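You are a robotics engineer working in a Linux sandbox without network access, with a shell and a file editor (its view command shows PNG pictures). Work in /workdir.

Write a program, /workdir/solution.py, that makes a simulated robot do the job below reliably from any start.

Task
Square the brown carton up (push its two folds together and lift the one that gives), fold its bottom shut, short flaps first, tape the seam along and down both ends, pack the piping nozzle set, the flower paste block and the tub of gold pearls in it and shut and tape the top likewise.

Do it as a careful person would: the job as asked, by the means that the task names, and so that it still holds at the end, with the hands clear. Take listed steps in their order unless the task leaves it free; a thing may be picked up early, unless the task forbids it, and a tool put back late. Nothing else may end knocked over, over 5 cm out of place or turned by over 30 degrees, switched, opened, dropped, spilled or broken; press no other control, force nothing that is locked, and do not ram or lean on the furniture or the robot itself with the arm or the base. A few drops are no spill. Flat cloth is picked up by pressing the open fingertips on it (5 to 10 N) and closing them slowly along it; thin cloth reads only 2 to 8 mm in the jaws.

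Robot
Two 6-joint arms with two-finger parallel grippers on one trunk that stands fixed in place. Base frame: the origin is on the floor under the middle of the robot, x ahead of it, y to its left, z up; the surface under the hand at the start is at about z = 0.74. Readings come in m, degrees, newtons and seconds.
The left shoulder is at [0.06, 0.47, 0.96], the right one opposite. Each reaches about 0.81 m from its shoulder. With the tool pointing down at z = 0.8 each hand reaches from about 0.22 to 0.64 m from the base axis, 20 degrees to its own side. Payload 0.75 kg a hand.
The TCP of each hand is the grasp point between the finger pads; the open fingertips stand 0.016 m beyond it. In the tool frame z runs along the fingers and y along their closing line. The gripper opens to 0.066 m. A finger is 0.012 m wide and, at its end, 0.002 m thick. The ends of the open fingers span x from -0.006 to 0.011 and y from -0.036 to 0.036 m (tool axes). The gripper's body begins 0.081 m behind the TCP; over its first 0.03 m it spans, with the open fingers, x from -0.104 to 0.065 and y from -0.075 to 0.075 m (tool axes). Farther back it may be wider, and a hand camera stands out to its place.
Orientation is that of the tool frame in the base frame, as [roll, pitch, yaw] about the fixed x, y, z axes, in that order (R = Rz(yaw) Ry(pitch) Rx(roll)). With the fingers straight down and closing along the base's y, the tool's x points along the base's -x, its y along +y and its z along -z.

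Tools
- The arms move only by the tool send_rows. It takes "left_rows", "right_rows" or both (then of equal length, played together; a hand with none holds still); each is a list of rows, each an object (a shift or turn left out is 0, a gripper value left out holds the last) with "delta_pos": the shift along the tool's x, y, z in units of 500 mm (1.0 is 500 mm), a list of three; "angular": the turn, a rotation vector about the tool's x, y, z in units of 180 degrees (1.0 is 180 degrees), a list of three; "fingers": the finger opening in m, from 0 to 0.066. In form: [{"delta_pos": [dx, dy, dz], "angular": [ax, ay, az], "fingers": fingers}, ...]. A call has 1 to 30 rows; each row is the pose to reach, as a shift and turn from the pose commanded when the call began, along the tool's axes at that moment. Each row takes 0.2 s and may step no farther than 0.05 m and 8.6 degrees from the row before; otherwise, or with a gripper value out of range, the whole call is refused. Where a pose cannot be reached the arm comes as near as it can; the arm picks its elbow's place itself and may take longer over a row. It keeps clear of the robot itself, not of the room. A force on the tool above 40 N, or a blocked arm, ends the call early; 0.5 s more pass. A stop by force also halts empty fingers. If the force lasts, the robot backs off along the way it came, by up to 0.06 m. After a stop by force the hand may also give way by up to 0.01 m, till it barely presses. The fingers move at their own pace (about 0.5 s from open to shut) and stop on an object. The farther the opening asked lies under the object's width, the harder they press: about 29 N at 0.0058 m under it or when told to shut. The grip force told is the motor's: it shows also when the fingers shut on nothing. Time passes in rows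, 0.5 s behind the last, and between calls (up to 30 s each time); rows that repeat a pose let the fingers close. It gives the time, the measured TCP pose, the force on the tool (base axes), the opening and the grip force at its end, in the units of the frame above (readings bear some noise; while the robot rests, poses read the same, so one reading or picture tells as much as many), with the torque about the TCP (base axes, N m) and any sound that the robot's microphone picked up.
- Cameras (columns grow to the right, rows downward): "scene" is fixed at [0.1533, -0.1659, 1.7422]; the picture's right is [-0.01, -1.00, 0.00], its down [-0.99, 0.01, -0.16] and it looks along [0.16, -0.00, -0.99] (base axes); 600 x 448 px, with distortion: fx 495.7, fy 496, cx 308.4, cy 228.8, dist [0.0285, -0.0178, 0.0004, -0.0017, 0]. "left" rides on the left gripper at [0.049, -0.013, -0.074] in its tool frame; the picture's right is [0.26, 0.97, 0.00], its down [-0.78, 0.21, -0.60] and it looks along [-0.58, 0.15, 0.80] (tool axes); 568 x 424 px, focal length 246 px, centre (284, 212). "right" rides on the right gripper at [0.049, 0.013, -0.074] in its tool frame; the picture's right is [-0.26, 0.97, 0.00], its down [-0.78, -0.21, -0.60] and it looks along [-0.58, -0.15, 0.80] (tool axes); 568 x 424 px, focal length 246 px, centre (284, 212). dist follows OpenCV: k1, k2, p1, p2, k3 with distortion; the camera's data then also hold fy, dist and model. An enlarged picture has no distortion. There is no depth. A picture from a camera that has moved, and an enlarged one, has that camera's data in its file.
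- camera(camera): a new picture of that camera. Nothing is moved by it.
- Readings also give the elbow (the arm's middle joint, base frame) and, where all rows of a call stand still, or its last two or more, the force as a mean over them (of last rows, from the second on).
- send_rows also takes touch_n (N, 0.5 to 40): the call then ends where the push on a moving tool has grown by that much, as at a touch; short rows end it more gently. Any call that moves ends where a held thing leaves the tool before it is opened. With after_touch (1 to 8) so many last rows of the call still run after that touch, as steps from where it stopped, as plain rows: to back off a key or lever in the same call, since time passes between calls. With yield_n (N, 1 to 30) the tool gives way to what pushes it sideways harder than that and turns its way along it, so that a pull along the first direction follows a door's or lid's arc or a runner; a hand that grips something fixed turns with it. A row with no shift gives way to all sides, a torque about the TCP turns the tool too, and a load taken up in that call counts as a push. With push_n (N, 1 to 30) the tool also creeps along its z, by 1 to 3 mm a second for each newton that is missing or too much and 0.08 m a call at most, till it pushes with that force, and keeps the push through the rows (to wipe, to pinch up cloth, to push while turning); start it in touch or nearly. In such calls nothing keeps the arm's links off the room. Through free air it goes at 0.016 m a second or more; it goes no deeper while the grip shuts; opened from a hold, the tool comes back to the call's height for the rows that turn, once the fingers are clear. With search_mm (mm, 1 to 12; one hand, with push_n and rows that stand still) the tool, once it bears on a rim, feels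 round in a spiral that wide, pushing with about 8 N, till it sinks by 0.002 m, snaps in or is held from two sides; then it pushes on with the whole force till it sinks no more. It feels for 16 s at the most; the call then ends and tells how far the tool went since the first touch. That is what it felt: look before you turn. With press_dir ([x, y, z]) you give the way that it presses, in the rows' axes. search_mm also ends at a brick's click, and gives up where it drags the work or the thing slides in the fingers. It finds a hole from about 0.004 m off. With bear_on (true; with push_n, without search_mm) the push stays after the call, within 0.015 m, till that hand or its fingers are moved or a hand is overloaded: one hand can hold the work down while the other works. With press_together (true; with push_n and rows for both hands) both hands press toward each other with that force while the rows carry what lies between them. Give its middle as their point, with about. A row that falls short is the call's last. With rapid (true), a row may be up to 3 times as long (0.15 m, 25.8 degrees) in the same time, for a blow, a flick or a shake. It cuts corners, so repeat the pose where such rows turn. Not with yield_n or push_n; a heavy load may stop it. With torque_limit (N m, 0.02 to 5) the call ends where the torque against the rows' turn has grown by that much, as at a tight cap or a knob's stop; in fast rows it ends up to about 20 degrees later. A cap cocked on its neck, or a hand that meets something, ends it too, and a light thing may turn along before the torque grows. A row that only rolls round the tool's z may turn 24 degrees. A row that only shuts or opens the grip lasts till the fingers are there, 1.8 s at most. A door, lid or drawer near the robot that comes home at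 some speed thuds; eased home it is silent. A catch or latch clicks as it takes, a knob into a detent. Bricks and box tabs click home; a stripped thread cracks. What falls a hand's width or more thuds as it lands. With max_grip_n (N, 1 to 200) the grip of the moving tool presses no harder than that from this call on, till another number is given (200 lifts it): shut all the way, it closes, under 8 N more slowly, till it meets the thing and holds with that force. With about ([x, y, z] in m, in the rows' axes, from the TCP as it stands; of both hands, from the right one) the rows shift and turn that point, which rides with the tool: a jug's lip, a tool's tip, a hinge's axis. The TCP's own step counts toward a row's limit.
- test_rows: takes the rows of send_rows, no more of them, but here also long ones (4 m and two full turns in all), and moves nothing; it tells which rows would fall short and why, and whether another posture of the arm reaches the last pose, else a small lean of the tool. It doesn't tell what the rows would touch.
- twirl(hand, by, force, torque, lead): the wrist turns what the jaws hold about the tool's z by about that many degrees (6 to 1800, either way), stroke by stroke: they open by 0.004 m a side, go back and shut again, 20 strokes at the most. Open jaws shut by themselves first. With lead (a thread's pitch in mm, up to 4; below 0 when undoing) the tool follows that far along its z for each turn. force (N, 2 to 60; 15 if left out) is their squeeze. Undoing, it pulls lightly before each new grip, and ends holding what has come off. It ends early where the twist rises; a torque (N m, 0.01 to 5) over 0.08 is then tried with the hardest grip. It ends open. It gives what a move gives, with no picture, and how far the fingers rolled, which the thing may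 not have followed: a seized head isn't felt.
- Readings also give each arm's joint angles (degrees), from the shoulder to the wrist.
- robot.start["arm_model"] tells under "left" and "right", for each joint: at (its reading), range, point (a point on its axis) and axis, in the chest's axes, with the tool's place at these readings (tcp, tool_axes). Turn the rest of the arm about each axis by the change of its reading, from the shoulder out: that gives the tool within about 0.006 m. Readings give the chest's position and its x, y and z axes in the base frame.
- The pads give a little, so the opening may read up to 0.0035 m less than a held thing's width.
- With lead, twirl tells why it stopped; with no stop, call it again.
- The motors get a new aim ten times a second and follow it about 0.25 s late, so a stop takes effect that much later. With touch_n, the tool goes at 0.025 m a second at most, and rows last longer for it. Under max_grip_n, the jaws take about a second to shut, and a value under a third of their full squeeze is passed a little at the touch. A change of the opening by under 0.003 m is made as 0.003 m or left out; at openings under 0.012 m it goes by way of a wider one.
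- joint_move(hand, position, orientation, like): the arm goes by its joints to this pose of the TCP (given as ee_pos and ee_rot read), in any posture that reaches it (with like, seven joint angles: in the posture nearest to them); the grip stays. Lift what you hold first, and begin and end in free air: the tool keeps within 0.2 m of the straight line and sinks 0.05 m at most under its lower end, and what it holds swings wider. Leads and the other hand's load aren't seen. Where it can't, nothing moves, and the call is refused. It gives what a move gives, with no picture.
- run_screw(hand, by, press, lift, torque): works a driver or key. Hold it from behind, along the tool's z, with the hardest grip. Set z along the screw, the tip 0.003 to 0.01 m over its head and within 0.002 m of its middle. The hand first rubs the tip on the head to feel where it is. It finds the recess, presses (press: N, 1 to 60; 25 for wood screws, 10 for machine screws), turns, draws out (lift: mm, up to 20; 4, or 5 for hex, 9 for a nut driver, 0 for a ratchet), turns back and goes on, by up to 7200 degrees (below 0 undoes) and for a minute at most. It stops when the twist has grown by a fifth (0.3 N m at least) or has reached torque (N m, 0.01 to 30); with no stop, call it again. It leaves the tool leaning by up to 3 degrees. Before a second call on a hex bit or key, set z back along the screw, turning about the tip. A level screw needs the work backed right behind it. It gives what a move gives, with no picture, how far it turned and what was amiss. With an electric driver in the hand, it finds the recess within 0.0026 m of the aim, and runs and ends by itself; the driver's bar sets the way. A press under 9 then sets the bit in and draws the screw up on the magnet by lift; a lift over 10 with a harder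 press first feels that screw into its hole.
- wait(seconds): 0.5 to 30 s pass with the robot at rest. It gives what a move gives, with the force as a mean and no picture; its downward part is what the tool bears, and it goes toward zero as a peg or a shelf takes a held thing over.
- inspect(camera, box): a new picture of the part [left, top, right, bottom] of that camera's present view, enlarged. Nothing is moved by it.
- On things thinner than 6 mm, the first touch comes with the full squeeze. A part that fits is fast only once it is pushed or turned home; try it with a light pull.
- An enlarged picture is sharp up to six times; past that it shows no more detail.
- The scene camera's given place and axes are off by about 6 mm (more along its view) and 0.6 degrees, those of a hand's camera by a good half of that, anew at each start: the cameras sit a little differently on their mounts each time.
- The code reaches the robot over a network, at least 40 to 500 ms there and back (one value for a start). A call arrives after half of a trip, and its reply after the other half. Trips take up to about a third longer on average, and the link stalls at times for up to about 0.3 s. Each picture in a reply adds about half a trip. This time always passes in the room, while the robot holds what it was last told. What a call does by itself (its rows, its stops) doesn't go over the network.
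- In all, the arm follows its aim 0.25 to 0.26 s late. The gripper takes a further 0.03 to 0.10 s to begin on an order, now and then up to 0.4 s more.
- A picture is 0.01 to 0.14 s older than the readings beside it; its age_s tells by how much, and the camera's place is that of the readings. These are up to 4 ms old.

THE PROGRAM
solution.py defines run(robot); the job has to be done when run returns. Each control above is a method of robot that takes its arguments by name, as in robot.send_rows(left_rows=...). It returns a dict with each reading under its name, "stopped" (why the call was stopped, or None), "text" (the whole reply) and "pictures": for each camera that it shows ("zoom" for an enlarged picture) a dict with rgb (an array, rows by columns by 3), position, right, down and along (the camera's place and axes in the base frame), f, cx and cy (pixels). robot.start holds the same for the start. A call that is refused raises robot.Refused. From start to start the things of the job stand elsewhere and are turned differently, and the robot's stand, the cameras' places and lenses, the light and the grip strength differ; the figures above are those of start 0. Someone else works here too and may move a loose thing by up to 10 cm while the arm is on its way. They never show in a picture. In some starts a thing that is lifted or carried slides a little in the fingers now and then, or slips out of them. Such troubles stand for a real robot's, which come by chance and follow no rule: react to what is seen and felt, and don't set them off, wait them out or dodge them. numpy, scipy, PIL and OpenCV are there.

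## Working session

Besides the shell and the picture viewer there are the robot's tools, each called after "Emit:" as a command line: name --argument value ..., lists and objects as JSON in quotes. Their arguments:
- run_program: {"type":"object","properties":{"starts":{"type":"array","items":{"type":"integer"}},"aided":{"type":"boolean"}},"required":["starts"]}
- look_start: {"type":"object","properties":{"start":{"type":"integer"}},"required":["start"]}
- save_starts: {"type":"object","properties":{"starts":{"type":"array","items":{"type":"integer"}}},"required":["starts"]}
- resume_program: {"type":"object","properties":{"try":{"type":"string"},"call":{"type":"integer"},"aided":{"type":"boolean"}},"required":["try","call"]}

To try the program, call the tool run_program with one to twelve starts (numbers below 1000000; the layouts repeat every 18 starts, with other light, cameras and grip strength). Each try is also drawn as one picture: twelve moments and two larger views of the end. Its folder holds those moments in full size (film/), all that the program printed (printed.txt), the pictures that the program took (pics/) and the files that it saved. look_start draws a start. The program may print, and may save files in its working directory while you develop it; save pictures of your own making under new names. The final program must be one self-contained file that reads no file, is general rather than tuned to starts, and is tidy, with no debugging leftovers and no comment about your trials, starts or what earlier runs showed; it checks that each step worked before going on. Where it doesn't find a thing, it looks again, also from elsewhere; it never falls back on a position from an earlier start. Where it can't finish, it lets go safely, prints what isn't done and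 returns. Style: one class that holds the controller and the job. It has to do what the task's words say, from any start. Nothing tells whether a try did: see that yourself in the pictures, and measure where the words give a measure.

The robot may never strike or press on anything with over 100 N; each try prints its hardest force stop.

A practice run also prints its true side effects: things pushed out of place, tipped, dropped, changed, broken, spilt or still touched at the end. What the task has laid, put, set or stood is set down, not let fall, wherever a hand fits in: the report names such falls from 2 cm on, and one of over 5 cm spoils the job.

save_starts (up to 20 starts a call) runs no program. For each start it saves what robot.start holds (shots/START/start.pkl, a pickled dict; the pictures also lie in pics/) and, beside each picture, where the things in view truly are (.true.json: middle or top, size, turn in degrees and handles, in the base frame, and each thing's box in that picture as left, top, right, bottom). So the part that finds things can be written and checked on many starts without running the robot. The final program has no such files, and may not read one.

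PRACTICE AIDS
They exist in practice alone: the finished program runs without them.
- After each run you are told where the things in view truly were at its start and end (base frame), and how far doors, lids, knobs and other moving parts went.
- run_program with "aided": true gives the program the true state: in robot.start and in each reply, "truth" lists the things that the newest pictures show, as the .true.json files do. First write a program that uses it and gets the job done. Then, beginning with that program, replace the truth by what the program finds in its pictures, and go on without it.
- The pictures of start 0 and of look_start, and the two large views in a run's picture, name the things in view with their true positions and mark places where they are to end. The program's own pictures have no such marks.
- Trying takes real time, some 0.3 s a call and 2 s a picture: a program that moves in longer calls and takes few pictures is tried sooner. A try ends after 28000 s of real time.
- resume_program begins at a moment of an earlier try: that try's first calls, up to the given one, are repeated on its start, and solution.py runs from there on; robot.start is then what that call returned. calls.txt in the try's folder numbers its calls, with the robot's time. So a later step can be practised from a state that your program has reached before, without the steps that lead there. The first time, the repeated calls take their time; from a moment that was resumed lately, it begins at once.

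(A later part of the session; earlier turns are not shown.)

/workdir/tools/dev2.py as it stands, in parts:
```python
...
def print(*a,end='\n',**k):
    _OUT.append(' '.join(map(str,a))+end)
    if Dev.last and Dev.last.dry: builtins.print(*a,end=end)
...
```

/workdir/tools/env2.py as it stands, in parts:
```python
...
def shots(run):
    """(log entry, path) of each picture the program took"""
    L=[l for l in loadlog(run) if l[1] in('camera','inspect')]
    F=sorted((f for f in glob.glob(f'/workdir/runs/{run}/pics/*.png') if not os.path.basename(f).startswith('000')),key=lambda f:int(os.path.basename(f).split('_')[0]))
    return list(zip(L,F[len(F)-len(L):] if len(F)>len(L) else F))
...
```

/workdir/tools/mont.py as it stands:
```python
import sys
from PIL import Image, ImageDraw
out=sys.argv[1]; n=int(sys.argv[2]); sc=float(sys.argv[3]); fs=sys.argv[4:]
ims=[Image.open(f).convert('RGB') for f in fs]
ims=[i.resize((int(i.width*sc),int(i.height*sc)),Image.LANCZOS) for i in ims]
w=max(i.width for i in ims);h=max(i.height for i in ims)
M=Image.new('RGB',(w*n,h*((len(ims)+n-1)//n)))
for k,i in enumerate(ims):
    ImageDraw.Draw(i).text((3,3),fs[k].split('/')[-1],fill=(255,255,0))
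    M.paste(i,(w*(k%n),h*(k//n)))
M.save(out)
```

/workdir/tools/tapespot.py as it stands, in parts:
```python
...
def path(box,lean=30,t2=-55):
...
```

```bash
cd /workdir; cat tools/env2.py; cat tools/dev2.py; cat x/all.py; head -40 runs/070_start17/out.txt; ls runs/070_start17/pics | head -60
```

```text
import glob,json,pickle,os,sys
open('/tmp/allsrc.py','w').write(''.join(open(_f).read() for _f in sorted(glob.glob('/workdir/src/[a-y]_*.py')))); exec(compile(open('/tmp/allsrc.py').read(),'/tmp/allsrc.py','exec'))
from PIL import Image
np.set_printoptions(precision=4,suppress=True,linewidth=220)
def mm(a): return np.round(np.asarray(a)*1e3).astype(int)
def loadpic(path):
    c=json.load(open(path.replace('.png','.json'))); c['rgb']=np.array(Image.open(path).convert('RGB')); return c
def loadview(path): return view_of(loadpic(path))
def loadlog(run): return pickle.load(open(f'/workdir/runs/{run}/log.pkl','rb'))
def truth_of(log):
    T={}
    for l in log:
        if l[1] in('camera','inspect'):
            for t in l[3] or []: T.setdefault(t['name'].replace('brown carton ',''),t)
    return T
def flat_world(c,yaw):
    u=heading(yaw+180); R=np.column_stack([u,Z,np.cross(u,Z)]); o=level(c)+(TABLE+CARD)*Z+R@(HALF_WIDTH*vec(-cosd(2),sind(2),0))
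    return [b@R.T+o for b in carton_blocks(2)]
def draw(view,pix,col=(0,255,0),k=2,im=None):
    im=cv2.resize(view.rgb,None,fx=k,fy=k,interpolation=cv2.INTER_CUBIC) if im is None else im
    for p in pix:
        if np.isfinite(p).all(): cv2.circle(im,tuple(np.round(((p+.5)*k-.5)*8).astype(int)),10,col,-1,cv2.LINE_AA,3)
    return im
def save(ims,ncol=2,path='/workdir/out/m.png'):
    h=max(i.shape[0] for i in ims); w=max(i.shape[1] for i in ims); o=np.zeros((h*((len(ims)+ncol-1)//ncol),w*ncol,3),np.uint8)
    for n,i in enumerate(ims): o[n//ncol*h:n//ncol*h+i.shape[0],n%ncol*w:n%ncol*w+i.shape[1]]=i
    Image.fromarray(o).save(path)
def shots(run):
    """(log entry, path) of each picture the program took"""
    L=[l for l in loadlog(run) if l[1] in('camera','inspect')]
    F=sorted((f for f in glob.glob(f'/workdir/runs/{run}/pics/*.png') if not os.path.basename(f).startswith('000')),key=lambda f:int(os.path.basename(f).split('_')[0]))
    return list(zip(L,F[len(F)-len(L):] if len(F)>len(L) else F))
def dview(d):
    v=true_view(loadview(d['file']),d['cam'],d['q'],d['E'][d['cam']])
    return blanked(v,[s for h in HANDS for s in arm_solids(h,d['arms'][h])]) if 'arms' in d else v
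def data(): return pickle.load(open('/workdir/out/data.pkl','rb'))
def rect(v,c,ex,ey,hx,hy,res):
    a,b=np.meshgrid(np.arange(-hx,hx,res)+res/2,np.arange(hy,-hy,-res)-res/2)
    return np.nan_to_num(sample(v.rgb.astype(np.float32),project(v,c+a[...,None]*ex+b[...,None]*ey))).astype(np.uint8)

import pickle, sys
np.set_printoptions(precision=4,suppress=True,linewidth=220)
def mm(a): return np.round(np.asarray(a)*1e3).astype(int)
import builtins
_OUT=[]
def print(*a,end='\n',**k):
    _OUT.append(' '.join(map(str,a))+end)
    if Dev.last and Dev.last.dry: builtins.print(*a,end=end)
class Dev(CartonJob):
    last=None
    def __init__(s,robot,state=None):
        Dev.last=s
        s.truth={}; s.seen=[]; s.n=0; s.log=[]; s.dry=robot.__class__.__name__=='F'
        super().__init__(robot)
        if state: s.__dict__.update({k:v for k,v in state.items() if k not in('dry',)}); s.want={h:Goal(*g) for h,g in s.want.items()}; s.revive()
        s.eat(robot.start)
        if s.dry and __import__('os').environ.get('SIDEWAYS'): s.overhead=False
    def revive(s):
        for k,v in list(s.__dict__.items()):
            if isinstance(v,dict) and '__nt' in v: s.__dict__[k]=globals()[v['__nt']](*v['v'])
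    def eat(s,r):
        for t in r.get('truth',[]) or []: s.truth[t['name'].replace('brown carton ','')]=t
        if r.get('pictures'): s.seen=[t['name'].replace('brown carton ','') for t in r.get('truth',[]) or []]
    def call(s,name,**kw):
        r=super().call(name,**kw); s.n+=1; s.eat(r)
        if 'left_ee_pos' in r and name not in('camera','inspect'):
            s.log.append((s.n,name,dict(s.sent),{k:v for k,v in r.items() if k not in('pictures','text','truth')},{h:tuple(g) for h,g in s.want.items()},{h:d.copy() for h,d in s.drag.items()}))
            if name=='joint_move' and s.n>2: print('tie',kw['hand'][0],end=' ')
            extra=[l for l in r['text'].split('\n') if l and not l.startswith(('stops so far','stopped','clock','left_','right_','chest','left joints allow','right joints allow'))]
            if extra: print('!'+' '.join(extra).replace('heard: ','')[:110],end=' ')
            if r['stopped']: print('  STOP',s.n,r['stopped'][11:70])
        elif name in('camera','inspect'): s.log.append((s.n,name,kw,r.get('truth'),{k:v for k,v in s.now.items() if k not in('pictures','text','truth')}))
        return r
    def mark(s,name):
        name='%d%s'%(s.stage,name)
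        d={k:({'__nt':type(v).__name__,'v':tuple(v)} if hasattr(v,'_fields') else v) for k,v in s.__dict__.items() if k not in('robot','now','log','scene')}; d['scene']={'__nt':'View','v':tuple(s.scene._replace(rgb=np.zeros(s.scene.rgb.shape[:2]+(0,),np.uint8)))}; d['want']={h:tuple(g) for h,g in s.want.items()}
        pickle.dump(d,open(f'state_{name}.pkl','wb')); print('MARK',name,s.n,'t%.0f'%s.now['clock']); s.dump()
    def dump(s): pickle.dump(s.log,open('log.pkl','wb')); open('out.txt','w').write(''.join(_OUT))
    def rep(s,*hs):
        for h in hs:
            p,R=s.pose(h); g=s.want[h]
            print(f"{s.n} {h[0].upper()} p{mm(p)} e{mm(p-g.p)} a{np.round(np.degrees(R@turn_between(g.R,R)))} F{np.round(s.now[h+'_contact_force']).astype(int)} o{s.opening(h)*1e3:.1f} q{np.round(np.degrees(s.joints(h))).astype(int)}")
    def note(s,what,*hs):
        if s.verbose: print(s.n,what,*[f"{h[0].upper()}e{mm(s.pose(h)[0]-s.want[h].p)}o{s.opening(h)*1e3:.0f}" for h in hs])
    verbose=True; gunshots=((5.5,0),(2,8),(0.5,7)); stage=0; walls=[cycle((0,1,0,0,1,0)).__next__]
    def show(s,w,span):
        if s.dry or not s.truth: return
        s.pic(); t=s.truth.get('brown carton',{'centre':[0,0,0]}); print(s.n,w,'sh',s.shear(),'t',t.get('tilt'),'y',t.get('yaw'),'c',mm(t['centre']),s.flapstr(),'d',mm(span-np.linalg.norm(s.tip('left')-s.tip('right'))) if span else '',*[f"{h[0].upper()}e{mm(s.pose(h)[0]-s.want[h].p)}" for h in HANDS])
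    def trace(s,angle,r,d,lead):
        if s.verbose: print(f'{angle:.0f}/r{r*1e3:.0f}/d{d*1e3:.0f}/l{np.linalg.norm(lead)*1e3:.0f}',end=' ')
    def tcarton(s,guess):
        C,u,a,w,th=s.boxf(); u=unit(level(u)); return Carton(C,u*np.sign(u@guess.u),guess.flaps,th)
    def side_look(s):
        s.view_carton(*HANDS)
        for k,v in enumerate(s.sights(s.box.centre,0.22,HANDS)):
            if not s.dry and k: b,q=fit_carton(v,s.box); print(s.n,'side',mm(b.centre-s.box.centre),'%.1f'%wrap(bearing(b.u)-bearing(s.box.u)),'%.2f'%q)
    def note_view(s,view,f):
        s.views=getattr(s,'views',0)+1
        if view.f[0]<300 or f[1]<0.6: print('v%s%.2f'%('h' if view.f[0]<300 else 's',f[1]),end=' ')
    def find_carton(s,guess,hands):
        if s.dry:
            for v in s.sights(guess.centre,0.22,hands):
                if s.overhead: break
            return guess
        b=CartonJob.find_carton(s,guess,hands)
        try: t=s.tcarton(guess); print(s.n,'box',mm(b.centre[:2]),'g%.0f'%(bearing(b.u)-90),'err',mm(b.centre-t.centre),'%.1f'%wrap(bearing(b.u)-bearing(t.u)),'sh%.0f/%.0f'%(b.shear,t.shear),np.round(b.flaps).astype(int),'s%.2f'%s.share,s.flapstr())
        except Exception as e: print(s.n,'box',mm(b.centre[:2]),'g%.0f'%(bearing(b.u)-90),'s%.2f'%s.share,'no truth')
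        return b
    def look(s,*a,**k): return s.scene if s.dry else CartonJob.look(s,*a,**k)
    def find_tube(s,guess):
        if s.dry: list(s.sights(vec(*guess[:2],TABLE+0.05)-0.04*heading(guess[2]),.3,HANDS)); return np.r_[guess[:3],87 if s.squared else 2]
        x=CartonJob.find_tube(s,guess)
        try: e=np.round((x-np.r_[s.tflat(),s.shear()])*[1e3,1e3,1,1])
        except Exception: e='?'
        print(s.n,'tube',np.round(x*[1e3,1e3,1,1]),'err',e,'s%.2f'%s.share); return x
    squared=False
    def square(s,l): CartonJob.square(s,l); s.squared=True
    def slide_flat(s,f,t): CartonJob.slide_flat(s,f,t); s.slid=t
    def find_flat(s,near): return s.slid if s.dry else CartonJob.find_flat(s,near)
    def calibrate(s):
        if s.dry: list(s.sights(vec(*TABLE_MIDDLE,TABLE),.3,HANDS)); return s.tflat()
        f=CartonJob.calibrate(s)
        try: print(s.n,'cal',np.round((f-s.tflat())*[1e3,1e3,1]))
        except Exception: pass
        return f
    def tplace(s,n):
        t=s.truth[{GUN:'red tape gun',LEAFLET:'carton leaflet'}.get(n,n)]; c=vec(*t['centre'])
        c=c+{GUN:spin(Z,t['yaw'])@vec(.0365,.0105,0),LEAFLET:-0.0965*heading(t['yaw']+90)}.get(n,ZERO); return np.r_[c[:2],t['yaw']]
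    def seek(s,n,closely=False):
        if s.dry: s.places[n]=s.tplace(n)
        else: CartonJob.seek(s,n,closely)
    def sight_roll(s,held): return held if s.dry else CartonJob.sight_roll(s,held)
    def note_roll(s,off,q): print(s.n,'roll',mm([off@s.box.u,off@s.box.v]),'%.1f'%q,end=' ')
    def hover(s,h,n,above):
        if not s.dry: return CartonJob.hover(s,h,n,above)
        s.go(**{h:above(s.places[n])},by_joints=True); return s.places[n]
    def confirm(s,*a):
        if not s.dry: CartonJob.confirm(s,*a)
    def gauge_gun(s,held,upright=False): return held if s.dry else CartonJob.gauge_gun(s,held,upright)
    def note_found(s,w,n,p,q):
        try: e=p-s.tplace(n); e[2]=0 if n==TUB else wrap(e[2],180); e=np.round(e*[1e3,1e3,1]).astype(int)
        except Exception: e='?'
        print(s.n,w,n[:4],e,'%.1f'%q)
    def note_confirm(s,d,a,b): print(s.n,'conf',np.round(d*[1e3,1e3,1]).astype(int),'%.2f %.2f'%(a,b))
    def note_tape(s,h,a,b): print(s.n,'tape',h[0],np.round(np.nan_to_num(a,nan=-.1)*10).astype(int),np.round(np.nan_to_num(b,nan=-.1)*10).astype(int))
    def note_glide(s,a,b): print('%.1f/%.1f'%(a*1e3,b*1e3),end=' ')
    def feel(s,way,reach,**g):
        if s.dry: s.go(**{h:shifted(x,0.012*way) for h,x in g.items()}); return {h:0.012 for h in g}
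        r=CartonJob.feel(s,way,reach,**g); print(s.n,'felt',*[mm(x) for x in r.values()],end=' '); return r
    def note_span(s,d): print(s.n,'span',mm(d))
    def note_gun(s,a,b,q): print(s.n,'held',np.round(np.degrees(turn_between(a[1],b[1]))),mm(a[1].T@(b[0]+b[1]@ROLLER-a[0]-a[1]@ROLLER)),'%.1f'%q)
    def tgunpose(s,R0):
        t=s.truth['red tape gun']; c=vec(*t['centre']); h=vec(*t['handles'][0])
        def res(w):
            Rg=Rotation.from_rotvec(w).as_matrix()@R0; x=Rg[:,0]; a=np.radians(t['yaw'])
            return np.r_[(c+Rg@vec(-0.094,-0.017,0)-h)/0.0005,(np.degrees(np.arccos(Rg[2,2]))-t['tilt'])/0.4,(x[0]*np.sin(a)-x[1]*np.cos(a))/0.008,w/0.08]
        w=least_squares(res,np.zeros(3)).x; Rg=Rotation.from_rotvec(w).as_matrix()@R0; return c+Rg@vec(.0365,.0105,0),Rg,w
    gk=None
    def gunshow(s,w,box,seat):
        if s.dry: return
        w=tuple(w)+(0,0)[len(w)-3:]; p,R=s.pose('right'); M=np.array([box.u,box.v,Z]); rd=mm(M@(p+R@seat[0]-box.centre)); key=(round(w[2]),round(w[3],1),w[4])
        if key!=s.gk or key[0]==-55 and key[1]<0: print('\n',s.n,'T%d/%g/%g'%key,end=' ')
        print('%d,%d>%d,%d,%d'%(*mm(w[:2]),*rd)+('o%.1f'%(s.opening('right')*1e3) if key[1] else ''),end=' ')
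        new=key!=s.gk; s.gk=key
        if not s.truth or not (new and key[1:] in s.gunshots or key[0]==-55 and key[1]<0 and s.walls[0]()): return
        s.pic(); s.pic('right') if 'red tape gun' not in s.seen else 0; c,Rg,w=s.tgunpose(R@seat[1])
        try: t=s.tcarton(box); tc=mm(M@(t.centre-box.centre)),round(wrap(bearing(t.u)-bearing(box.u)))
        except Exception: t,tc=box,''
        print('TRUE',mm(np.array([t.u,t.v,Z])@(c+Rg@ROLLER-t.centre)),'th%.0f'%np.degrees(np.arctan2(Rg[:,0]@box.u,-Rg[2,0])),'dw',np.round(np.degrees(Rg.T@w)).astype(int),'box',*tc,end=' ')
    def flapstr(s):
        return ' '.join(''.join(w[0] for w in k.split()[:2]).upper()+'%.0f'%s.truth[k]['now'] for k in sorted(s.seen) if 'flap' in k and abs(s.truth[k]['now'])>2.5)
    def opening(s,h):
        o=CartonJob.opening(s,h); f=s.want[h].force
        return 0.0218+(0.0022 if f@s.box.u<-4 else 0.0012 if f@s.box.u>4 else 0) if s.dry and h=='right' and s.load[h][0]>3 else o
    def expect(s,*a):
        if not s.dry: CartonJob.expect(s,*a)
    def pose(s,h):
        if not(getattr(s,'dry',0) and hasattr(s,'want') and 'trim' in s.__dict__): return CartonJob.pose(s,h)
        g=s.want[h]
        if h=='right' and s.load[h][0]>3:
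            M=np.array([s.box.u,s.box.v,Z]); x=M@(g.p+g.R@g.at-s.box.centre); d=vec(.1205,.087,.0665)-np.abs(x)
            if d.min()>0 and x[2]>-0.03: k=0 if d[0]<d[2] else 2; return g.p+M[k]*np.sign(x[k])*d[k],g.R
        return g.p,g.R
    def tflat(s):
        if s.dry and 'brown carton' not in s.truth:
            t=s.truth['inside']; u=heading(t['yaw']+180); return np.r_[(vec(*t['top'])+0.045*np.cross(u,Z))[:2],bearing(u)]
        t=s.truth['brown carton']; return np.r_[t['centre'][:2],wrap(t['yaw']+180)]
    def shear(s):
        T=s.truth; return next((T[k]['now'] if k!='back wall' else 180-T[k]['now'] for k in('left wall','right wall','back wall') if k in s.seen),-1)
    def pic(s,cam='scene',box=None):
        if box is None: return s.call('camera',camera=cam)['pictures'][cam]
        return s.call('inspect',camera=cam,box=[int(b) for b in box])['pictures']['zoom']
    def zoom(s,p,half=0.2):
        if not hasattr(s,'cam0'): s.cam0={k:v for k,v in (s.robot.start.get('pictures',{}).get('scene') or s.pic()).items() if k!='rgb'}
        c=s.cam0; d=np.array(p)-c['position']; z=d@c['along']; u=c['f']*(d@c['right'])/z+c['cx']; v=c['f']*(d@c['down'])/z+c['cy']; w=c['f']*half/z
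        return s.pic('scene',[max(0,u-w*4/3),max(0,v-w),min(599,u+w*4/3),min(447,v+w)])
    def tr(s,items=False):
        o=[]
        for k in s.seen:
            t=s.truth[k]
            if 'now' in t and (abs(t['now'])<0.5 or k in('back wall','right wall') and 'left wall' in s.seen): continue
            if 'now' in t: o.append(''.join(w[0] for w in k.split()).upper().rstrip('F')+f"={t['now']:.0f}" if 'flap' in k else f"{k[0].upper()}W={t['now']:.0f}")
            elif k in('brown carton','red tape gun') or items and k in ITEMN: o.append(f"{k[-3:]}{mm(t['centre'])}y{t['yaw']:.0f}t{t['tilt']:.0f}")
        print('   T',' '.join(sorted(o)))
    def boxf(s):
        T={k:s.truth[k] for k in s.seen}
        a=-unit(sum(vec(*T[k]['axis']) for k in T if k.endswith('wall')))
        u=unit(sum(g*vec(*T[k]['axis']) for k,g in(('front bottom flap',1),('back bottom flap',-1),('front top flap',-1),('back top flap',1)) if k in T))
        u=unit(u-a*(u@a)); w=np.cross(a,u)
        th=T['left wall']['now'] if 'left wall' in T else T['right wall']['now'] if 'right wall' in T else 180-T['back wall']['now']
        return vec(*T['brown carton']['centre'])+0.00175*w+0.075*(-cosd(th)*u+sind(th)*w),u,a,w,th
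    def tbox(s,guess):
        s.pic(); s.tr()
        if s.dry: return guess
        C,u=s.boxf()[:2]; u=unit(level(u)); return Carton(C,u*np.sign(u@guess.u))
    def job(s,first=None,last=99):
        for k,(what,step) in enumerate(s.steps()):
            if k<(s.stage if first is None else first) or k>last: continue
            s.stage=k; step(); s.stage=k+1; s.mark('')
ITEMN=('piping nozzle set','flower paste block','tub of gold pearls')
def U(g): return heading(g+90)
def run(robot):
    b=Dev(robot,STATE); b.job(); b.rest(*HANDS)
25 cal [10. -1. -0.]
26 seek leaf [10  0  0] 1.8
!right hand out of reach, approached as far as the arm can: row 25 (row 25: joint 6 at its end (1 is at the sho 30 seek tape [11 -2  0] 2.1
32 seek pipi [11 -1  0] 3.2
34 seek flow [10 -3  0] 2.9
36 seek tub  [11 -1  0] 2.8
40 hover flow [11  0 -1] 2.6
52 hover pipi [12 -1  0] 2.9
64 hover tub  [12  1  0] 1.2
77 hover tape [7 1 0] 1.7
MARK 1 82 t169
84 tube [ 330. -100.   90.    2.] err [10. -0. -0.  3.] s0.72
86 conf [ 0 -1  0] 1.00 1.00
91 felt 8 9 98 conf [0 0 0] 1.00 1.00
104 felt 10 13 0.9/8.4 0.0/10.6 2.4/6.6 4.3/7.4 5.4/8.3 4.9/10.3 4.2/10.6 115 13 sh 2.0 t 0 y -90.0 c [ 320 -100  742]  d 31 Le[-10 -16   6] Re[-24   0   0]
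118 perch 0.0 sh 2.0 t 0 y -90.0 c [ 320 -100  742]  d  Le[ -4 -11   5] Re[-34  -6  -7]
123 bent sh 2.0 t 0 y -90.0 c [ 320 -100  742]  d  Le[-1  2  0] Re[-35 -14 -15]
126 tube [327. -51.  90.   2.] err [ 7. 49. -0.  3.] s0.66
square_up: the carton does not stay open
133 tube [328. -51.  90.   2.] err [ 8. 49. -0.  3.] s0.68
136 conf [0 0 0] 0.98 0.99
142 felt 8 13 0.7/6.8 0.1/8.5 2.5/4.8 4.2/5.7 4.8/7.2 4.8/8.0 4.0/8.7 153 13 sh 2.0 t 0 y -90.0 c [ 320 -100  742]  d 31 Le[ -9 -16   7] Re[-24  -1   0]
156 perch 0.0 sh 2.0 t 0 y -90.0 c [ 320 -100  742]  d  Le[ -4 -11   6] Re[-33  -7  -8]
161 bent sh 2.0 t 0 y -90.0 c [ 320 -100  742]  d  Le[-2  1  0] Re[-35 -15 -15]
164 tube [326. -54.  91.   2.] err [ 6. 46.  1.  3.] s0.65
square_up: the carton does not stay open
171 tube [326. -54.  91.   2.] err [ 6. 46.  1.  3.] s0.69
174 conf [0 0 0] 1.00 0.99
179 felt 13 12 2.6/7.8 1.8/12.0 2.1/10.8 3.2/9.8 4.1/10.0 3.9/11.3 3.9/11.1 190 13 sh 2.0 t 0 y -90.0 c [ 320 -100  742]  d 32 Le[-10 -15   5] Re[-24   0   0]
193 perch 0.0 sh 2.0 t 0 y -90.0 c [ 320 -100  742]  d  Le[ -5 -10   3] Re[-33  -7  -6]
198 bent sh 2.0 t 0 y -90.0 c [ 320 -100  742]  d  Le[-2  2 -1] Re[-35 -15 -14]
201 tube [324. -61.  92.   2.] err [ 4. 39.  2.  3.] s0.63
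square_up: the carton does not stay open
208 tube [324. -61.  92.   2.] err [ 4. 39.  2.  3.] s0.61
211 conf [0 0 0] 1.00 0.99
217 felt 10 13 1.7/7.4 1.4/10.0 0.8/10.2 3.2/6.7 4.8/7.6 5.2/9.2 5.2/9.7 228 13 sh 2.0 t 0 y -90.0 c [ 320 -100  742]  d 32 Le[ -9 -15   8] Re[-25   2  -1]
231 perch 0.0 sh 2.0 t 0 y -90.0 c [ 320 -100  742]  d  Le[ -5 -10   5] Re[-35  -6  -8]
236 bent sh 2.0 t 0 y -90.0 c [ 320 -100  742]  d  Le[-2  2 -3] Re[-34 -14 -14]
239 tube [322. -64.  93.   2.] err [ 2. 36.  3.  3.] s0.61
square_up: the carton does not stay open
000_left.json
000_left.png
000_right.json
000_right.png
000_scene.json
000_scene.png
003_zoom.json
003_zoom.png
004_zoom.json
004_zoom.png
007_left.json
007_left.png
011_left.json
011_left.png
014_left.json
014_left.png
017_left.json
017_left.png
022_right.json
022_right.png
026_right.json
026_right.png
029_right.json
029_right.png
032_right.json
032_right.png
034_zoom.json
034_zoom.png
035_scene.json
035_scene.png
036_scene.json
036_scene.png
037_zoom.json
037_zoom.png
040_right.json
040_right.png
041_scene.json
041_scene.png
042_zoom.json
042_zoom.png
043_scene.json
043_scene.png
044_zoom.json
044_zoom.png
045_scene.json
045_scene.png
046_zoom.json
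046_zoom.png
052_left.json
052_left.png
067_left.json
067_left.png
082_left.json
082_left.png
097_right.json
097_right.png
106_zoom.json
106_zoom.png
108_zoom.json
108_zoom.png
```

```bash
cd /workdir; cat src/f_square.py; cat src/b_w_calib.py
```

```text
    # ------------------------------------------------------------ squaring up

    def press_on_flat(self, hand, flat, spot, up=0.0, force=0.0):
        """Shut fingertips on a spot of the flat carton, leaning no more than the arm's reach asks."""
        u = heading(flat[2])
        point = vec(*flat[:2], TABLE + 0.008 + up) + spot[0] * u + spot[1] * np.cross(u, Z)
        way = outward(hand, point)
        tilt = np.degrees(np.arcsin(np.clip((np.linalg.norm(level(point - shoulder(hand))) - 0.5) / 0.22, 0, 0.67)))
        return tip_goal(point, leaning(-way, tilt, SIDE[hand] * np.cross(way, Z)), 0.0, -force * Z)

    def slide_flat(self, flat, target):
        """Draws the flat carton to the target under the fingertips; with one hand if the other cannot reach it."""
        spots = {}
        for h, along in (("left", 0.07), ("right", -0.18)):
            for across in (0, 0.045, -0.045, 0.09, -0.09):
                if h not in spots and all(workable(h, self.press_on_flat(h, x, (along, across)), reach=0.565) for x in (flat, target)):
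                    spots[h] = along, across
        if len(spots) < 2:
            spots, target = {"right": (-0.075, 0.0)}, np.r_[flat[:2] + 0.08 * unit(target[:2] - flat[:2]), flat[2]]

        def presses(x, up, force):
            return {h: self.press_on_flat(h, x, spot, up + level_of[h], force) for h, spot in spots.items()}

        level_of = dict.fromkeys(spots, 0.0)
        self.go(**presses(flat, 0.1, 0), by_joints=True)
        self.confirm(flat_shape, flat[:3])
        self.go(**presses(flat, 0.025, 0))
        level_of = {h: 0.01 - gone for h, gone in self.feel(-Z, 0.035, **presses(flat, 0.01, 0)).items()}
        start, end = (x[:2] - 0.075 * heading(x[2])[:2] for x in (flat, target))
        way = []
        for k in np.linspace(0, 1, 7):
            turn = flat[2] + (target[2] - flat[2]) * k * k
            way.append(presses(np.r_[start + (end - start) * min(1, 1.5 * k) + 0.075 * heading(turn)[:2], turn], 0, 6))
        self.go_through(way, step=0.012, turn=4)
        self.go_through([presses(target, 0.005, 0), presses(target, 0.1, 0)])

    def square(self, lying):
        """Pushes the two folds together, lifts the right one, and bends the tube on so that it springs back square."""
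        u, shear = heading(lying[2]), lying[3]
        v, left_fold = np.cross(u, Z), vec(*lying[:2], TABLE) + HALF_LENGTH * u

        def stop(push, gap=0.004, up=0.0, down=6.0):
            return tip_goal(left_fold + gap * u + up * Z, leaning(u, 42, -v), 0.0, -push * u - down * Z, TIP + 0.002 * Y)

        def lifter(angle, force=ZERO, gap=0.0, up=0.0):
            fold = left_fold + 2 * HALF_WIDTH * (sind(angle) * Z - cosd(angle) * u) - 2 * HALF_LENGTH * u
            up += np.interp(angle, (15, 70), (height - 2 * HALF_WIDTH * sind(2), -0.007))
            return tip_goal(fold - (CARD * sind(angle) + gap) * u + up * Z, leaning(-u, 13, -v), OPEN, force, TIP - OPEN / 2 * Y)

        def pushing(angle, push, down=3.0):
            diagonal = unit((HALF_LENGTH + HALF_WIDTH * cosd(angle)) * u - HALF_WIDTH * sind(angle) * Z)
            return {"left": stop(push, down=down), "right": lifter(angle, push * diagonal, up=floor)}

        def span():
            return np.linalg.norm(self.tip("left") - self.tip("right"))

        height = next(self.fold_heights)
        self.go(stop(0, 0.014, 0.1, 0), lifter(shear, gap=0.018, up=0.1), by_joints=True)
        self.go(stop(0, 0.014, 0.05, 0), lifter(shear, gap=0.018, up=0.04))
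        self.confirm(lambda x: lying_shape(np.r_[x, shear]), lying[:3])
        self.feel(-Z, 0.035, left=stop(0, 0.014, 0.01, 0), **({"right": lifter(2, gap=0.018)} if shear < 8 else {}))
        floor = self.tip("right")[2] - TABLE if shear < 8 else 0.0
        left_fold = level(left_fold + ((self.tip("left") - left_fold) @ u - 0.004) * u) + self.tip("left")[2] * Z
        floor += TABLE - left_fold[2]
        self.go(left=stop(0))
        raised = 0.0
        for gap in np.arange(0.028, -0.007, -0.0055):
            self.go(right=lifter(shear, gap=gap, up=floor + raised), step=0.006)
            raised += 0.8 * (self.want["right"].p[2] - raised - self.pose("right")[0][2])
            self.note_glide(raised, self.tip("right")[2] - left_fold[2] - floor)
        floor += raised
        if shear < 8:
            self.go(**pushing(shear, 6, 6), step=0.005, firm=True)
            flat = span()
            self.expect(flat > 0.356, "the finger slid over the fold")
            for push in (13, 19):
                self.go_through([pushing(6, 8, 5), pushing(7, push, 5), pushing(14, push), pushing(20, 9), pushing(35, 7)],
                                step=0.008, firm=True)
                self.show(push, flat)
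                if span() < flat - 0.009:
                    break
            else:
                self.go(**pushing(shear, 5), step=0.01)
                self.go(stop(0, 0.02, 0.005, 0), lifter(shear, gap=0.015))
                raise Setback("the fold did not give")
        angles = np.linspace(max(45, shear + 8), 102, 7)
        self.go_through([pushing(angle, 4) for angle in angles[:4]], step=0.014, firm=True)
        # The fingertip may have stayed on top of the fold, into which it must not be forced.
        perch = np.clip(self.pose("right")[0][2] - self.want["right"].p[2] - 0.003, 0, 0.009)
        floor += perch
        self.go_through([pushing(angle, 4) for angle in angles[4:]], step=0.014, firm=True)
        self.show("perch %.1f" % (perch * 1e3), 0)
        self.go(right=lifter(104, u - 4 * Z, up=perch), left=stop(0, down=0), step=0.01)
        self.go(left=[stop(0, 0.03, 0.03, 0), stop(0, 0.12, 0.16, 0)], step=0.02)
        self.go(right=[lifter(angle, 0.5 * u - 4 * Z, up=np.interp(angle, (104, 136), (perch, 0.008))) for angle in (112, 120, 128)]
                + [lifter(136, -6 * Z, up=0.008)], step=0.012)
        self.call("wait", seconds=12)
        self.show("bent", 0)
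        self.go(right=[lifter(angle, gap=up / 2, up=up + perch / 2)
                       for angle, up in ((125, 0.006), (110, 0.009), (95, 0.015), (85, 0.04), (85, 0.08))], step=0.015)

    def stand_up(self, lying, box):
        """Pinches the roof's near flap, lets the tube hang from it, and stands it on its far end."""
        u, shear = heading(lying[2]), lying[3]
        v = np.cross(u, Z)
        hinge = vec(*lying[:2], TABLE + 1.5 * CARD) + 2 * HALF_WIDTH * (sind(shear) * Z - cosd(shear) * u) - LONG_HINGE * v + 0.02 * u

        def hand(point, u, slope, fingers=None):
            return Goal(point, axes((np.cross(u, Z) * sind(slope) - Z * cosd(slope)) * cosd(22) - u * sind(22), u), fingers)

        self.go(left=hand(hinge - 0.11 * v + 0.05 * Z, u, 50, OPEN), by_joints=True)
        self.confirm(lambda x: lying_shape(np.r_[x, shear]), lying[:3])
        self.go(left=[hand(hinge - 0.1 * v + 0.012 * Z, u, 50), hand(hinge - 0.05 * v + 0.004 * Z, u, 50)], step=0.015)
        self.go(left=hand(hinge + 0.055 * (Z * cosd(55) - v * sind(55)), u, 55, 0.0), step=0.008, rest=3)
        self.check_pinch("left")
        down = box.on_flap(BACK, 0, 0.055, 0.02)
        self.go(left=[hand(vec(max(0.31, hinge[0]), hinge[1], 1.0), u, 38), hand(vec(max(0.345, hinge[0] + 0.03), hinge[1], 1.05), u, 20),
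                      hand(down + 0.06 * Z, box.u, -8)], step=0.018, turn=5)
        self.go(left=[hand(down + 0.02 * Z, box.u, -8), hand(down - 0.002 * Z, box.u, -4)], step=0.01)
        self.check_pinch("left")
        self.let_go("left")

    def square_up(self):
        """Brings the flat carton within easy reach, opens it, and stands it with its bottom end up."""
        self.rest(*HANDS)
        target = vec(max(0.325, self.depth() - 0.273), max(-0.04, self.places[GUN][1] + 0.37), 90)
        if self.box is not None:
            box, share = fit_carton(next(self.sights(self.box.centre, 0.22, HANDS)), self.box)
            if share > 0.55:
                self.box = box
                return
        self.tube = self.find_tube(self.tube)
        for _ in range(3):
            if self.tube[3] > 8 or (np.abs(self.tube[:3] - target) < (0.025, 0.025, 8)).all():
                break
            self.slide_flat(self.tube[:3], target)
            self.rest(*HANDS)
            self.tube = np.r_[self.find_flat(target), 2]
        if self.tube[3] < 78:
            self.square(self.tube)
            self.rest(*HANDS)
            self.tube = self.find_tube(self.tube)
            self.expect(self.tube[3] > 72, "the carton does not stay open")
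        self.mark("tube")
        self.box = self.spot("folding").folded(BACK, -5)
        self.stand_up(self.tube, self.box)
        self.view_carton("left")

# ---------------------------------------------------------------- calibration

JOINT_SPREAD = np.radians([1.0, 0.6, 0.6, 2.5, 2.5, 3.5])
MOUNT_SPREAD = vec(0.0025, 0.0025, 0.0025, 0.004, 0.004, 0.004)
SCENE_SPREAD = vec(0.005, 0.005, 0.010, 0.007, 0.007, 0.007)

# Views for the calibration: which way the tool tilts, by how much, and its roll.
SURVEY = [(-30, 65, 150), (-90, 25, -30), (60, 45, 150), (30, 25, -30)]


def true_view(view, camera, q, errors):
    """A view with its camera where it truly is; q: the joint readings of the arm that carries it."""
    if camera == "scene":
        return view._replace(p=view.p + errors[:3], R=Rotation.from_rotvec(errors[3:]).as_matrix() @ view.R)
    (p0, R0), (p, R) = forward(camera, q)[:2], forward(camera, q + errors[:6])[:2]
    return view._replace(p=p + R @ (R0.T @ (view.p - p0) + errors[6:9]),
                         R=R @ Rotation.from_rotvec(errors[9:]).as_matrix() @ R0.T @ view.R)


def rough_offsets(shots, flat):
    """The joint offsets of one arm with which the flat carton covers the card in all its pictures best."""
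    u, v = heading(flat[2]), heading(flat[2] - 90)
    corners = [vec(*flat[:2], TABLE + 0.007) + along * u + across * v
               for along, across in ((0.105, 0.126), (-0.255, 0.126), (-0.255, -0.126), (0.105, -0.126))]
    rim = np.vstack([line(corners[k], corners[k - 1], 14) for k in range(4)])
    scores = [card_score(view) for view, _, _ in shots]

    def agreement(x, coarseness):
        total = -0.01 * np.square(x / JOINT_SPREAD).sum(1)
        for (view, hand, q), score in zip(shots, scores):
            _, _, points, joint_axes = forward(hand, q)
            turns, places = Rotation.from_rotvec(x @ joint_axes).as_matrix(), view.p + x @ np.cross(joint_axes, view.p - points)
            for gap in np.array([-1, -0.3, 0.3, 1]) * 0.025 * coarseness:
                seen = (rim[:, 0] + gap * rim[:, 1] - places[:, None]) @ turns + view.p
                total = total - np.sign(gap) * np.nan_to_num(sample(score, project(view, seen))).mean(1)
        return total

    return climb(agreement, np.zeros(6), 1.5 * JOINT_SPREAD, 16)[0]


def solve_errors(shots, flat):
    """Finds the offsets of the joints and cameras from pictures (view, camera, joints) of the flat carton.
    Returns them, the carton's place, and whether they are likely and agree with the pictures."""
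    spread = np.r_[0.02, 0.02, 3, SCENE_SPREAD, JOINT_SPREAD, MOUNT_SPREAD, JOINT_SPREAD, MOUNT_SPREAD]
    guess = np.r_[flat[:3], np.zeros(30)]
    parts = {"scene": slice(3, 9), "left": slice(9, 21), "right": slice(21, 33)}
    x = guess.copy()
    for h in HANDS:
        x[parts[h]][:6] = rough_offsets([shot for shot in shots if shot[1] == h], flat)

    def errors_of(x, matches):
        blocks = flat_shape(x)
        return [edge_errors(true_view(*shot, x[parts[shot[1]]]), blocks, m[1]) if m[2] > 0.2 else np.zeros(0)
                for shot, m in zip(shots, matches)]

    def misfit(x, matches, tolerance):
        errors = np.concatenate(errors_of(x, matches))
        return np.r_[0.4 * np.sign(errors) * tolerance * np.sqrt(np.log1p(np.square(errors / tolerance))), (x - guess) / spread]

    for slack, reaches, tolerance in ((0.3, (15, 5, 2), 3.0), (0.2, (8, 4, 2), 1.25), (0.05, (3, 2), 1.25)):
        matches, blocks = [], flat_shape(x)
        for shot in shots:
            view = past_base(true_view(*shot, x[parts[shot[1]]]))
            matches.append(fit_outline(
                view, lambda d: [(b - view.p) @ Rotation.from_rotvec(d[3:]).as_matrix() + view.p + d[:3] for b in blocks],
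                np.zeros(6), slack * vec(0.02, 0.02, 0.02, 0.1, 0.1, 0.1), reaches))
        x = least_squares(misfit, x, args=(matches, tolerance), x_scale=spread, max_nfev=25).x
    shares = [m[2] * np.mean(np.abs(e) < 1.5) if len(e) else 0.0 for m, e in zip(matches, errors_of(x, matches))]
    agreed = all(sum(share > 0.3 for shot, share in zip(shots, shares) if shot[1] == h) >= 3 for h in HANDS)
    return {camera: x[part] for camera, part in parts.items()}, x[:3], agreed and np.abs((x - guess) / spread).max() < 5
```

```bash
cd /workdir; cat > /tmp/a.py <<'E'
exec(open('/workdir/tools/env2.py').read())
S=shots('070_start17')
for l,f in S:
    if 80<l[0]<140: print(l[0],l[1],l[2],os.path.basename(f))
E
python3 /tmp/a.py
```

```text
84 inspect {'camera': 'scene', 'box': [62, 62, 575, 447]} 106_zoom.png
86 inspect {'camera': 'scene', 'box': [143, 137, 522, 421]} 108_zoom.png
95 inspect {'camera': 'scene', 'box': [0, 0, 598, 446]} 119_zoom.png
98 inspect {'camera': 'scene', 'box': [120, 113, 495, 395]} 122_zoom.png
115 camera {'camera': 'scene'} 141_scene.png
118 camera {'camera': 'scene'} 144_scene.png
123 camera {'camera': 'scene'} 150_scene.png
126 inspect {'camera': 'scene', 'box': [40, 40, 547, 420]} 153_zoom.png
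133 inspect {'camera': 'scene', 'box': [42, 44, 550, 425]} 161_zoom.png
136 inspect {'camera': 'scene', 'box': [122, 117, 498, 399]} 164_zoom.png
```

```bash
cd /workdir; P=runs/070_start17/pics; python3 tools/mont.py out/m.png 3 0.9 $P/106_zoom.png $P/119_zoom.png $P/122_zoom.png $P/141_scene.png $P/150_scene.png $P/153_zoom.png
```

```text
(no output)
```

View /workdir/out/m.png

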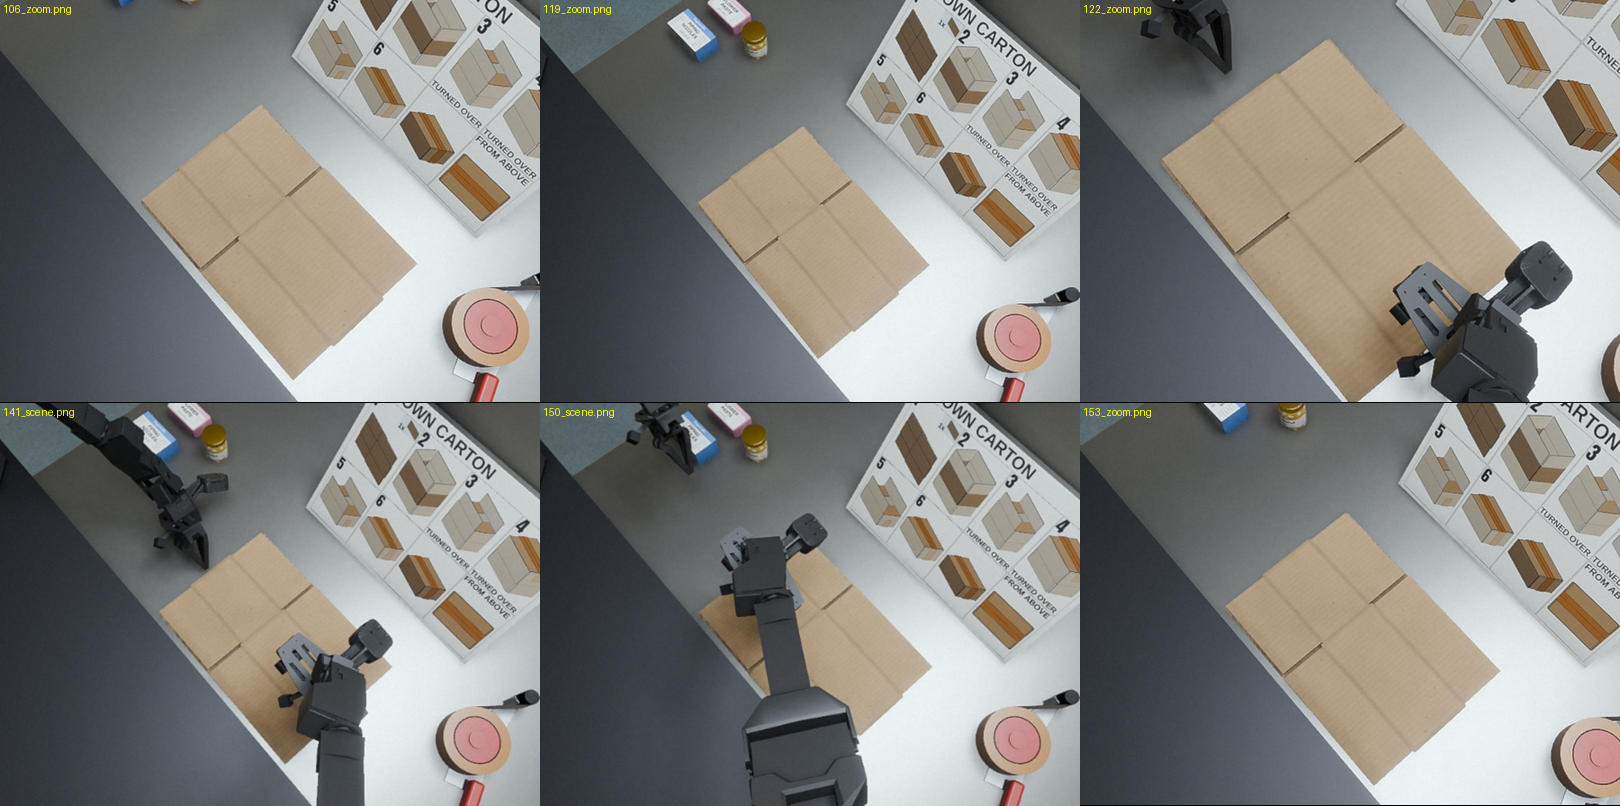

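```bash
cd /workdir; ls -d runs/*_start17 runs/*_start35 2>/dev/null; for r in runs/06*_start17 runs/05*_start17; do echo == $r; grep -n -A7 "MARK 1 " $r/out.txt | cut -c1-260; done; echo; grep -A9 "MARK 1 " runs/070_start4/out.txt | cut -c1-260; cat tools/lg2.py
```

```text
runs/061_start17
runs/062_start17
runs/070_start17
== runs/061_start17
14:MARK 1 94 t191
15-98 tube [ 331. -101.   90.    2.] err [11. -1. -0.  3.] s0.83
16-100 conf [ 0 -1  0] 1.00 1.00
17-105 felt 10 8 113 conf [0 1 0] 1.00 1.00
18-119 felt 10 13 0.5/8.4 -1.5/11.3 0.4/6.7 1.4/7.8 1.0/9.4 1.1/8.9 1.2/8.9 130 13 sh 34.5 t 0 y -90.0 c [ 320 -100  742]  d 15 Le[-3 -3  2] Re[2 2 1]
19-138 tube [327. -48.  90.  92.] err [10.  1. -0. 93.] s0.98
20-MARK 1tube 138 t270
21-140 conf [0 0 0] 0.99 0.99
== runs/062_start17
14:MARK 1 92 t188
15-96 tube [ 330. -101.   90.    2.] err [10. -1. -0.  3.] s0.82
16-98 conf [ 0 -1  0] 1.00 1.00
17-104 felt 9 11 112 conf [0 1 0] 1.00 1.00
18-118 felt 10 13 -0.2/9.2 -1.0/10.0 0.6/7.0 1.5/7.8 1.4/9.2 1.6/8.8 0.6/10.2 129 13 sh 33.8 t 0 y -90.0 c [317 -42 742]  d 14 Le[-3 -3  3] Re[2 1 1]
19-137 tube [326. -47.  90.  92.] err [10.  0.  0. 93.] s0.99
20-MARK 1tube 137 t268
21-139 conf [0 0 0] 0.99 0.99
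== runs/05*_start17

MARK 1 79 t148
81 tube [365. -97.  90.   2.] err [ 4. -1.  0.  3.] s1.00
83 conf [0 0 0] 0.92 0.94
88 felt 12 9 95 conf [ 0 -1  0] 0.93 0.93
101 felt 11 12 0.5/8.5 -0.8/10.6 1.1/6.8 2.0/8.1 1.7/9.5 1.3/9.5 2.0/8.3 112 13 sh 34.9 t 0 y -90.0 c [327 -34 742]  d 16 Le[-3 -4  3] Re[2 2 1]
115 perch 3.5 sh 98.8 t 1 y -93.0 c [337 -34 743]  d  Le[14 10  2] Re[ 9 -6  7]
120 bent sh 135.0 t 0 y -90.0 c [326 -39 742]  d  Le[-2  0 -1] Re[ 1 -3  4]
123 tube [326. -45.  90.  93.] err [ 4. -0.  0. 94.] s0.99
MARK 1tube 123 t222
125 conf [0 0 0] 0.92 0.93
exec(open('/workdir/tools/env2.py').read())
run,a,b=sys.argv[1],int(sys.argv[2]),int(sys.argv[3]); hs=[h for h in HANDS if len(sys.argv)<5 or h[0] in sys.argv[4]]
st=sorted(glob.glob(f'/workdir/runs/{run}/state_*.pkl')); E=pickle.load(open(st[0],'rb'))['errors'] if st else {h:np.zeros(12) for h in HANDS}
for l in loadlog(run):
    if a<=l[0]<=b and l[1] not in('camera','inspect'):
        o=''
        for h in hs:
            q=np.radians(np.delete(l[3][h+'_joint angles'],2))+E[h][:6]; p,R=forward(h,q)[:2]; g=l[4][h]
            o+=f" | p{mm(p)} e{mm(p-g[0])} a{np.round(np.degrees(R@turn_between(g[1],R))).astype(int)} F{np.round(l[3][h+'_contact_force']).astype(int)} o{l[3][h+'_opening']*1e3:.1f} g{l[3][h+'_finger_force']:.0f} q{np.round(np.degrees(q)).astype(int)}"
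        print(l[0],'t%.0f'%l[3]['clock'],o,(l[3]['stopped'] or '')[:40])grep: runs/05*_start17/out.txt: No such file or directory
```

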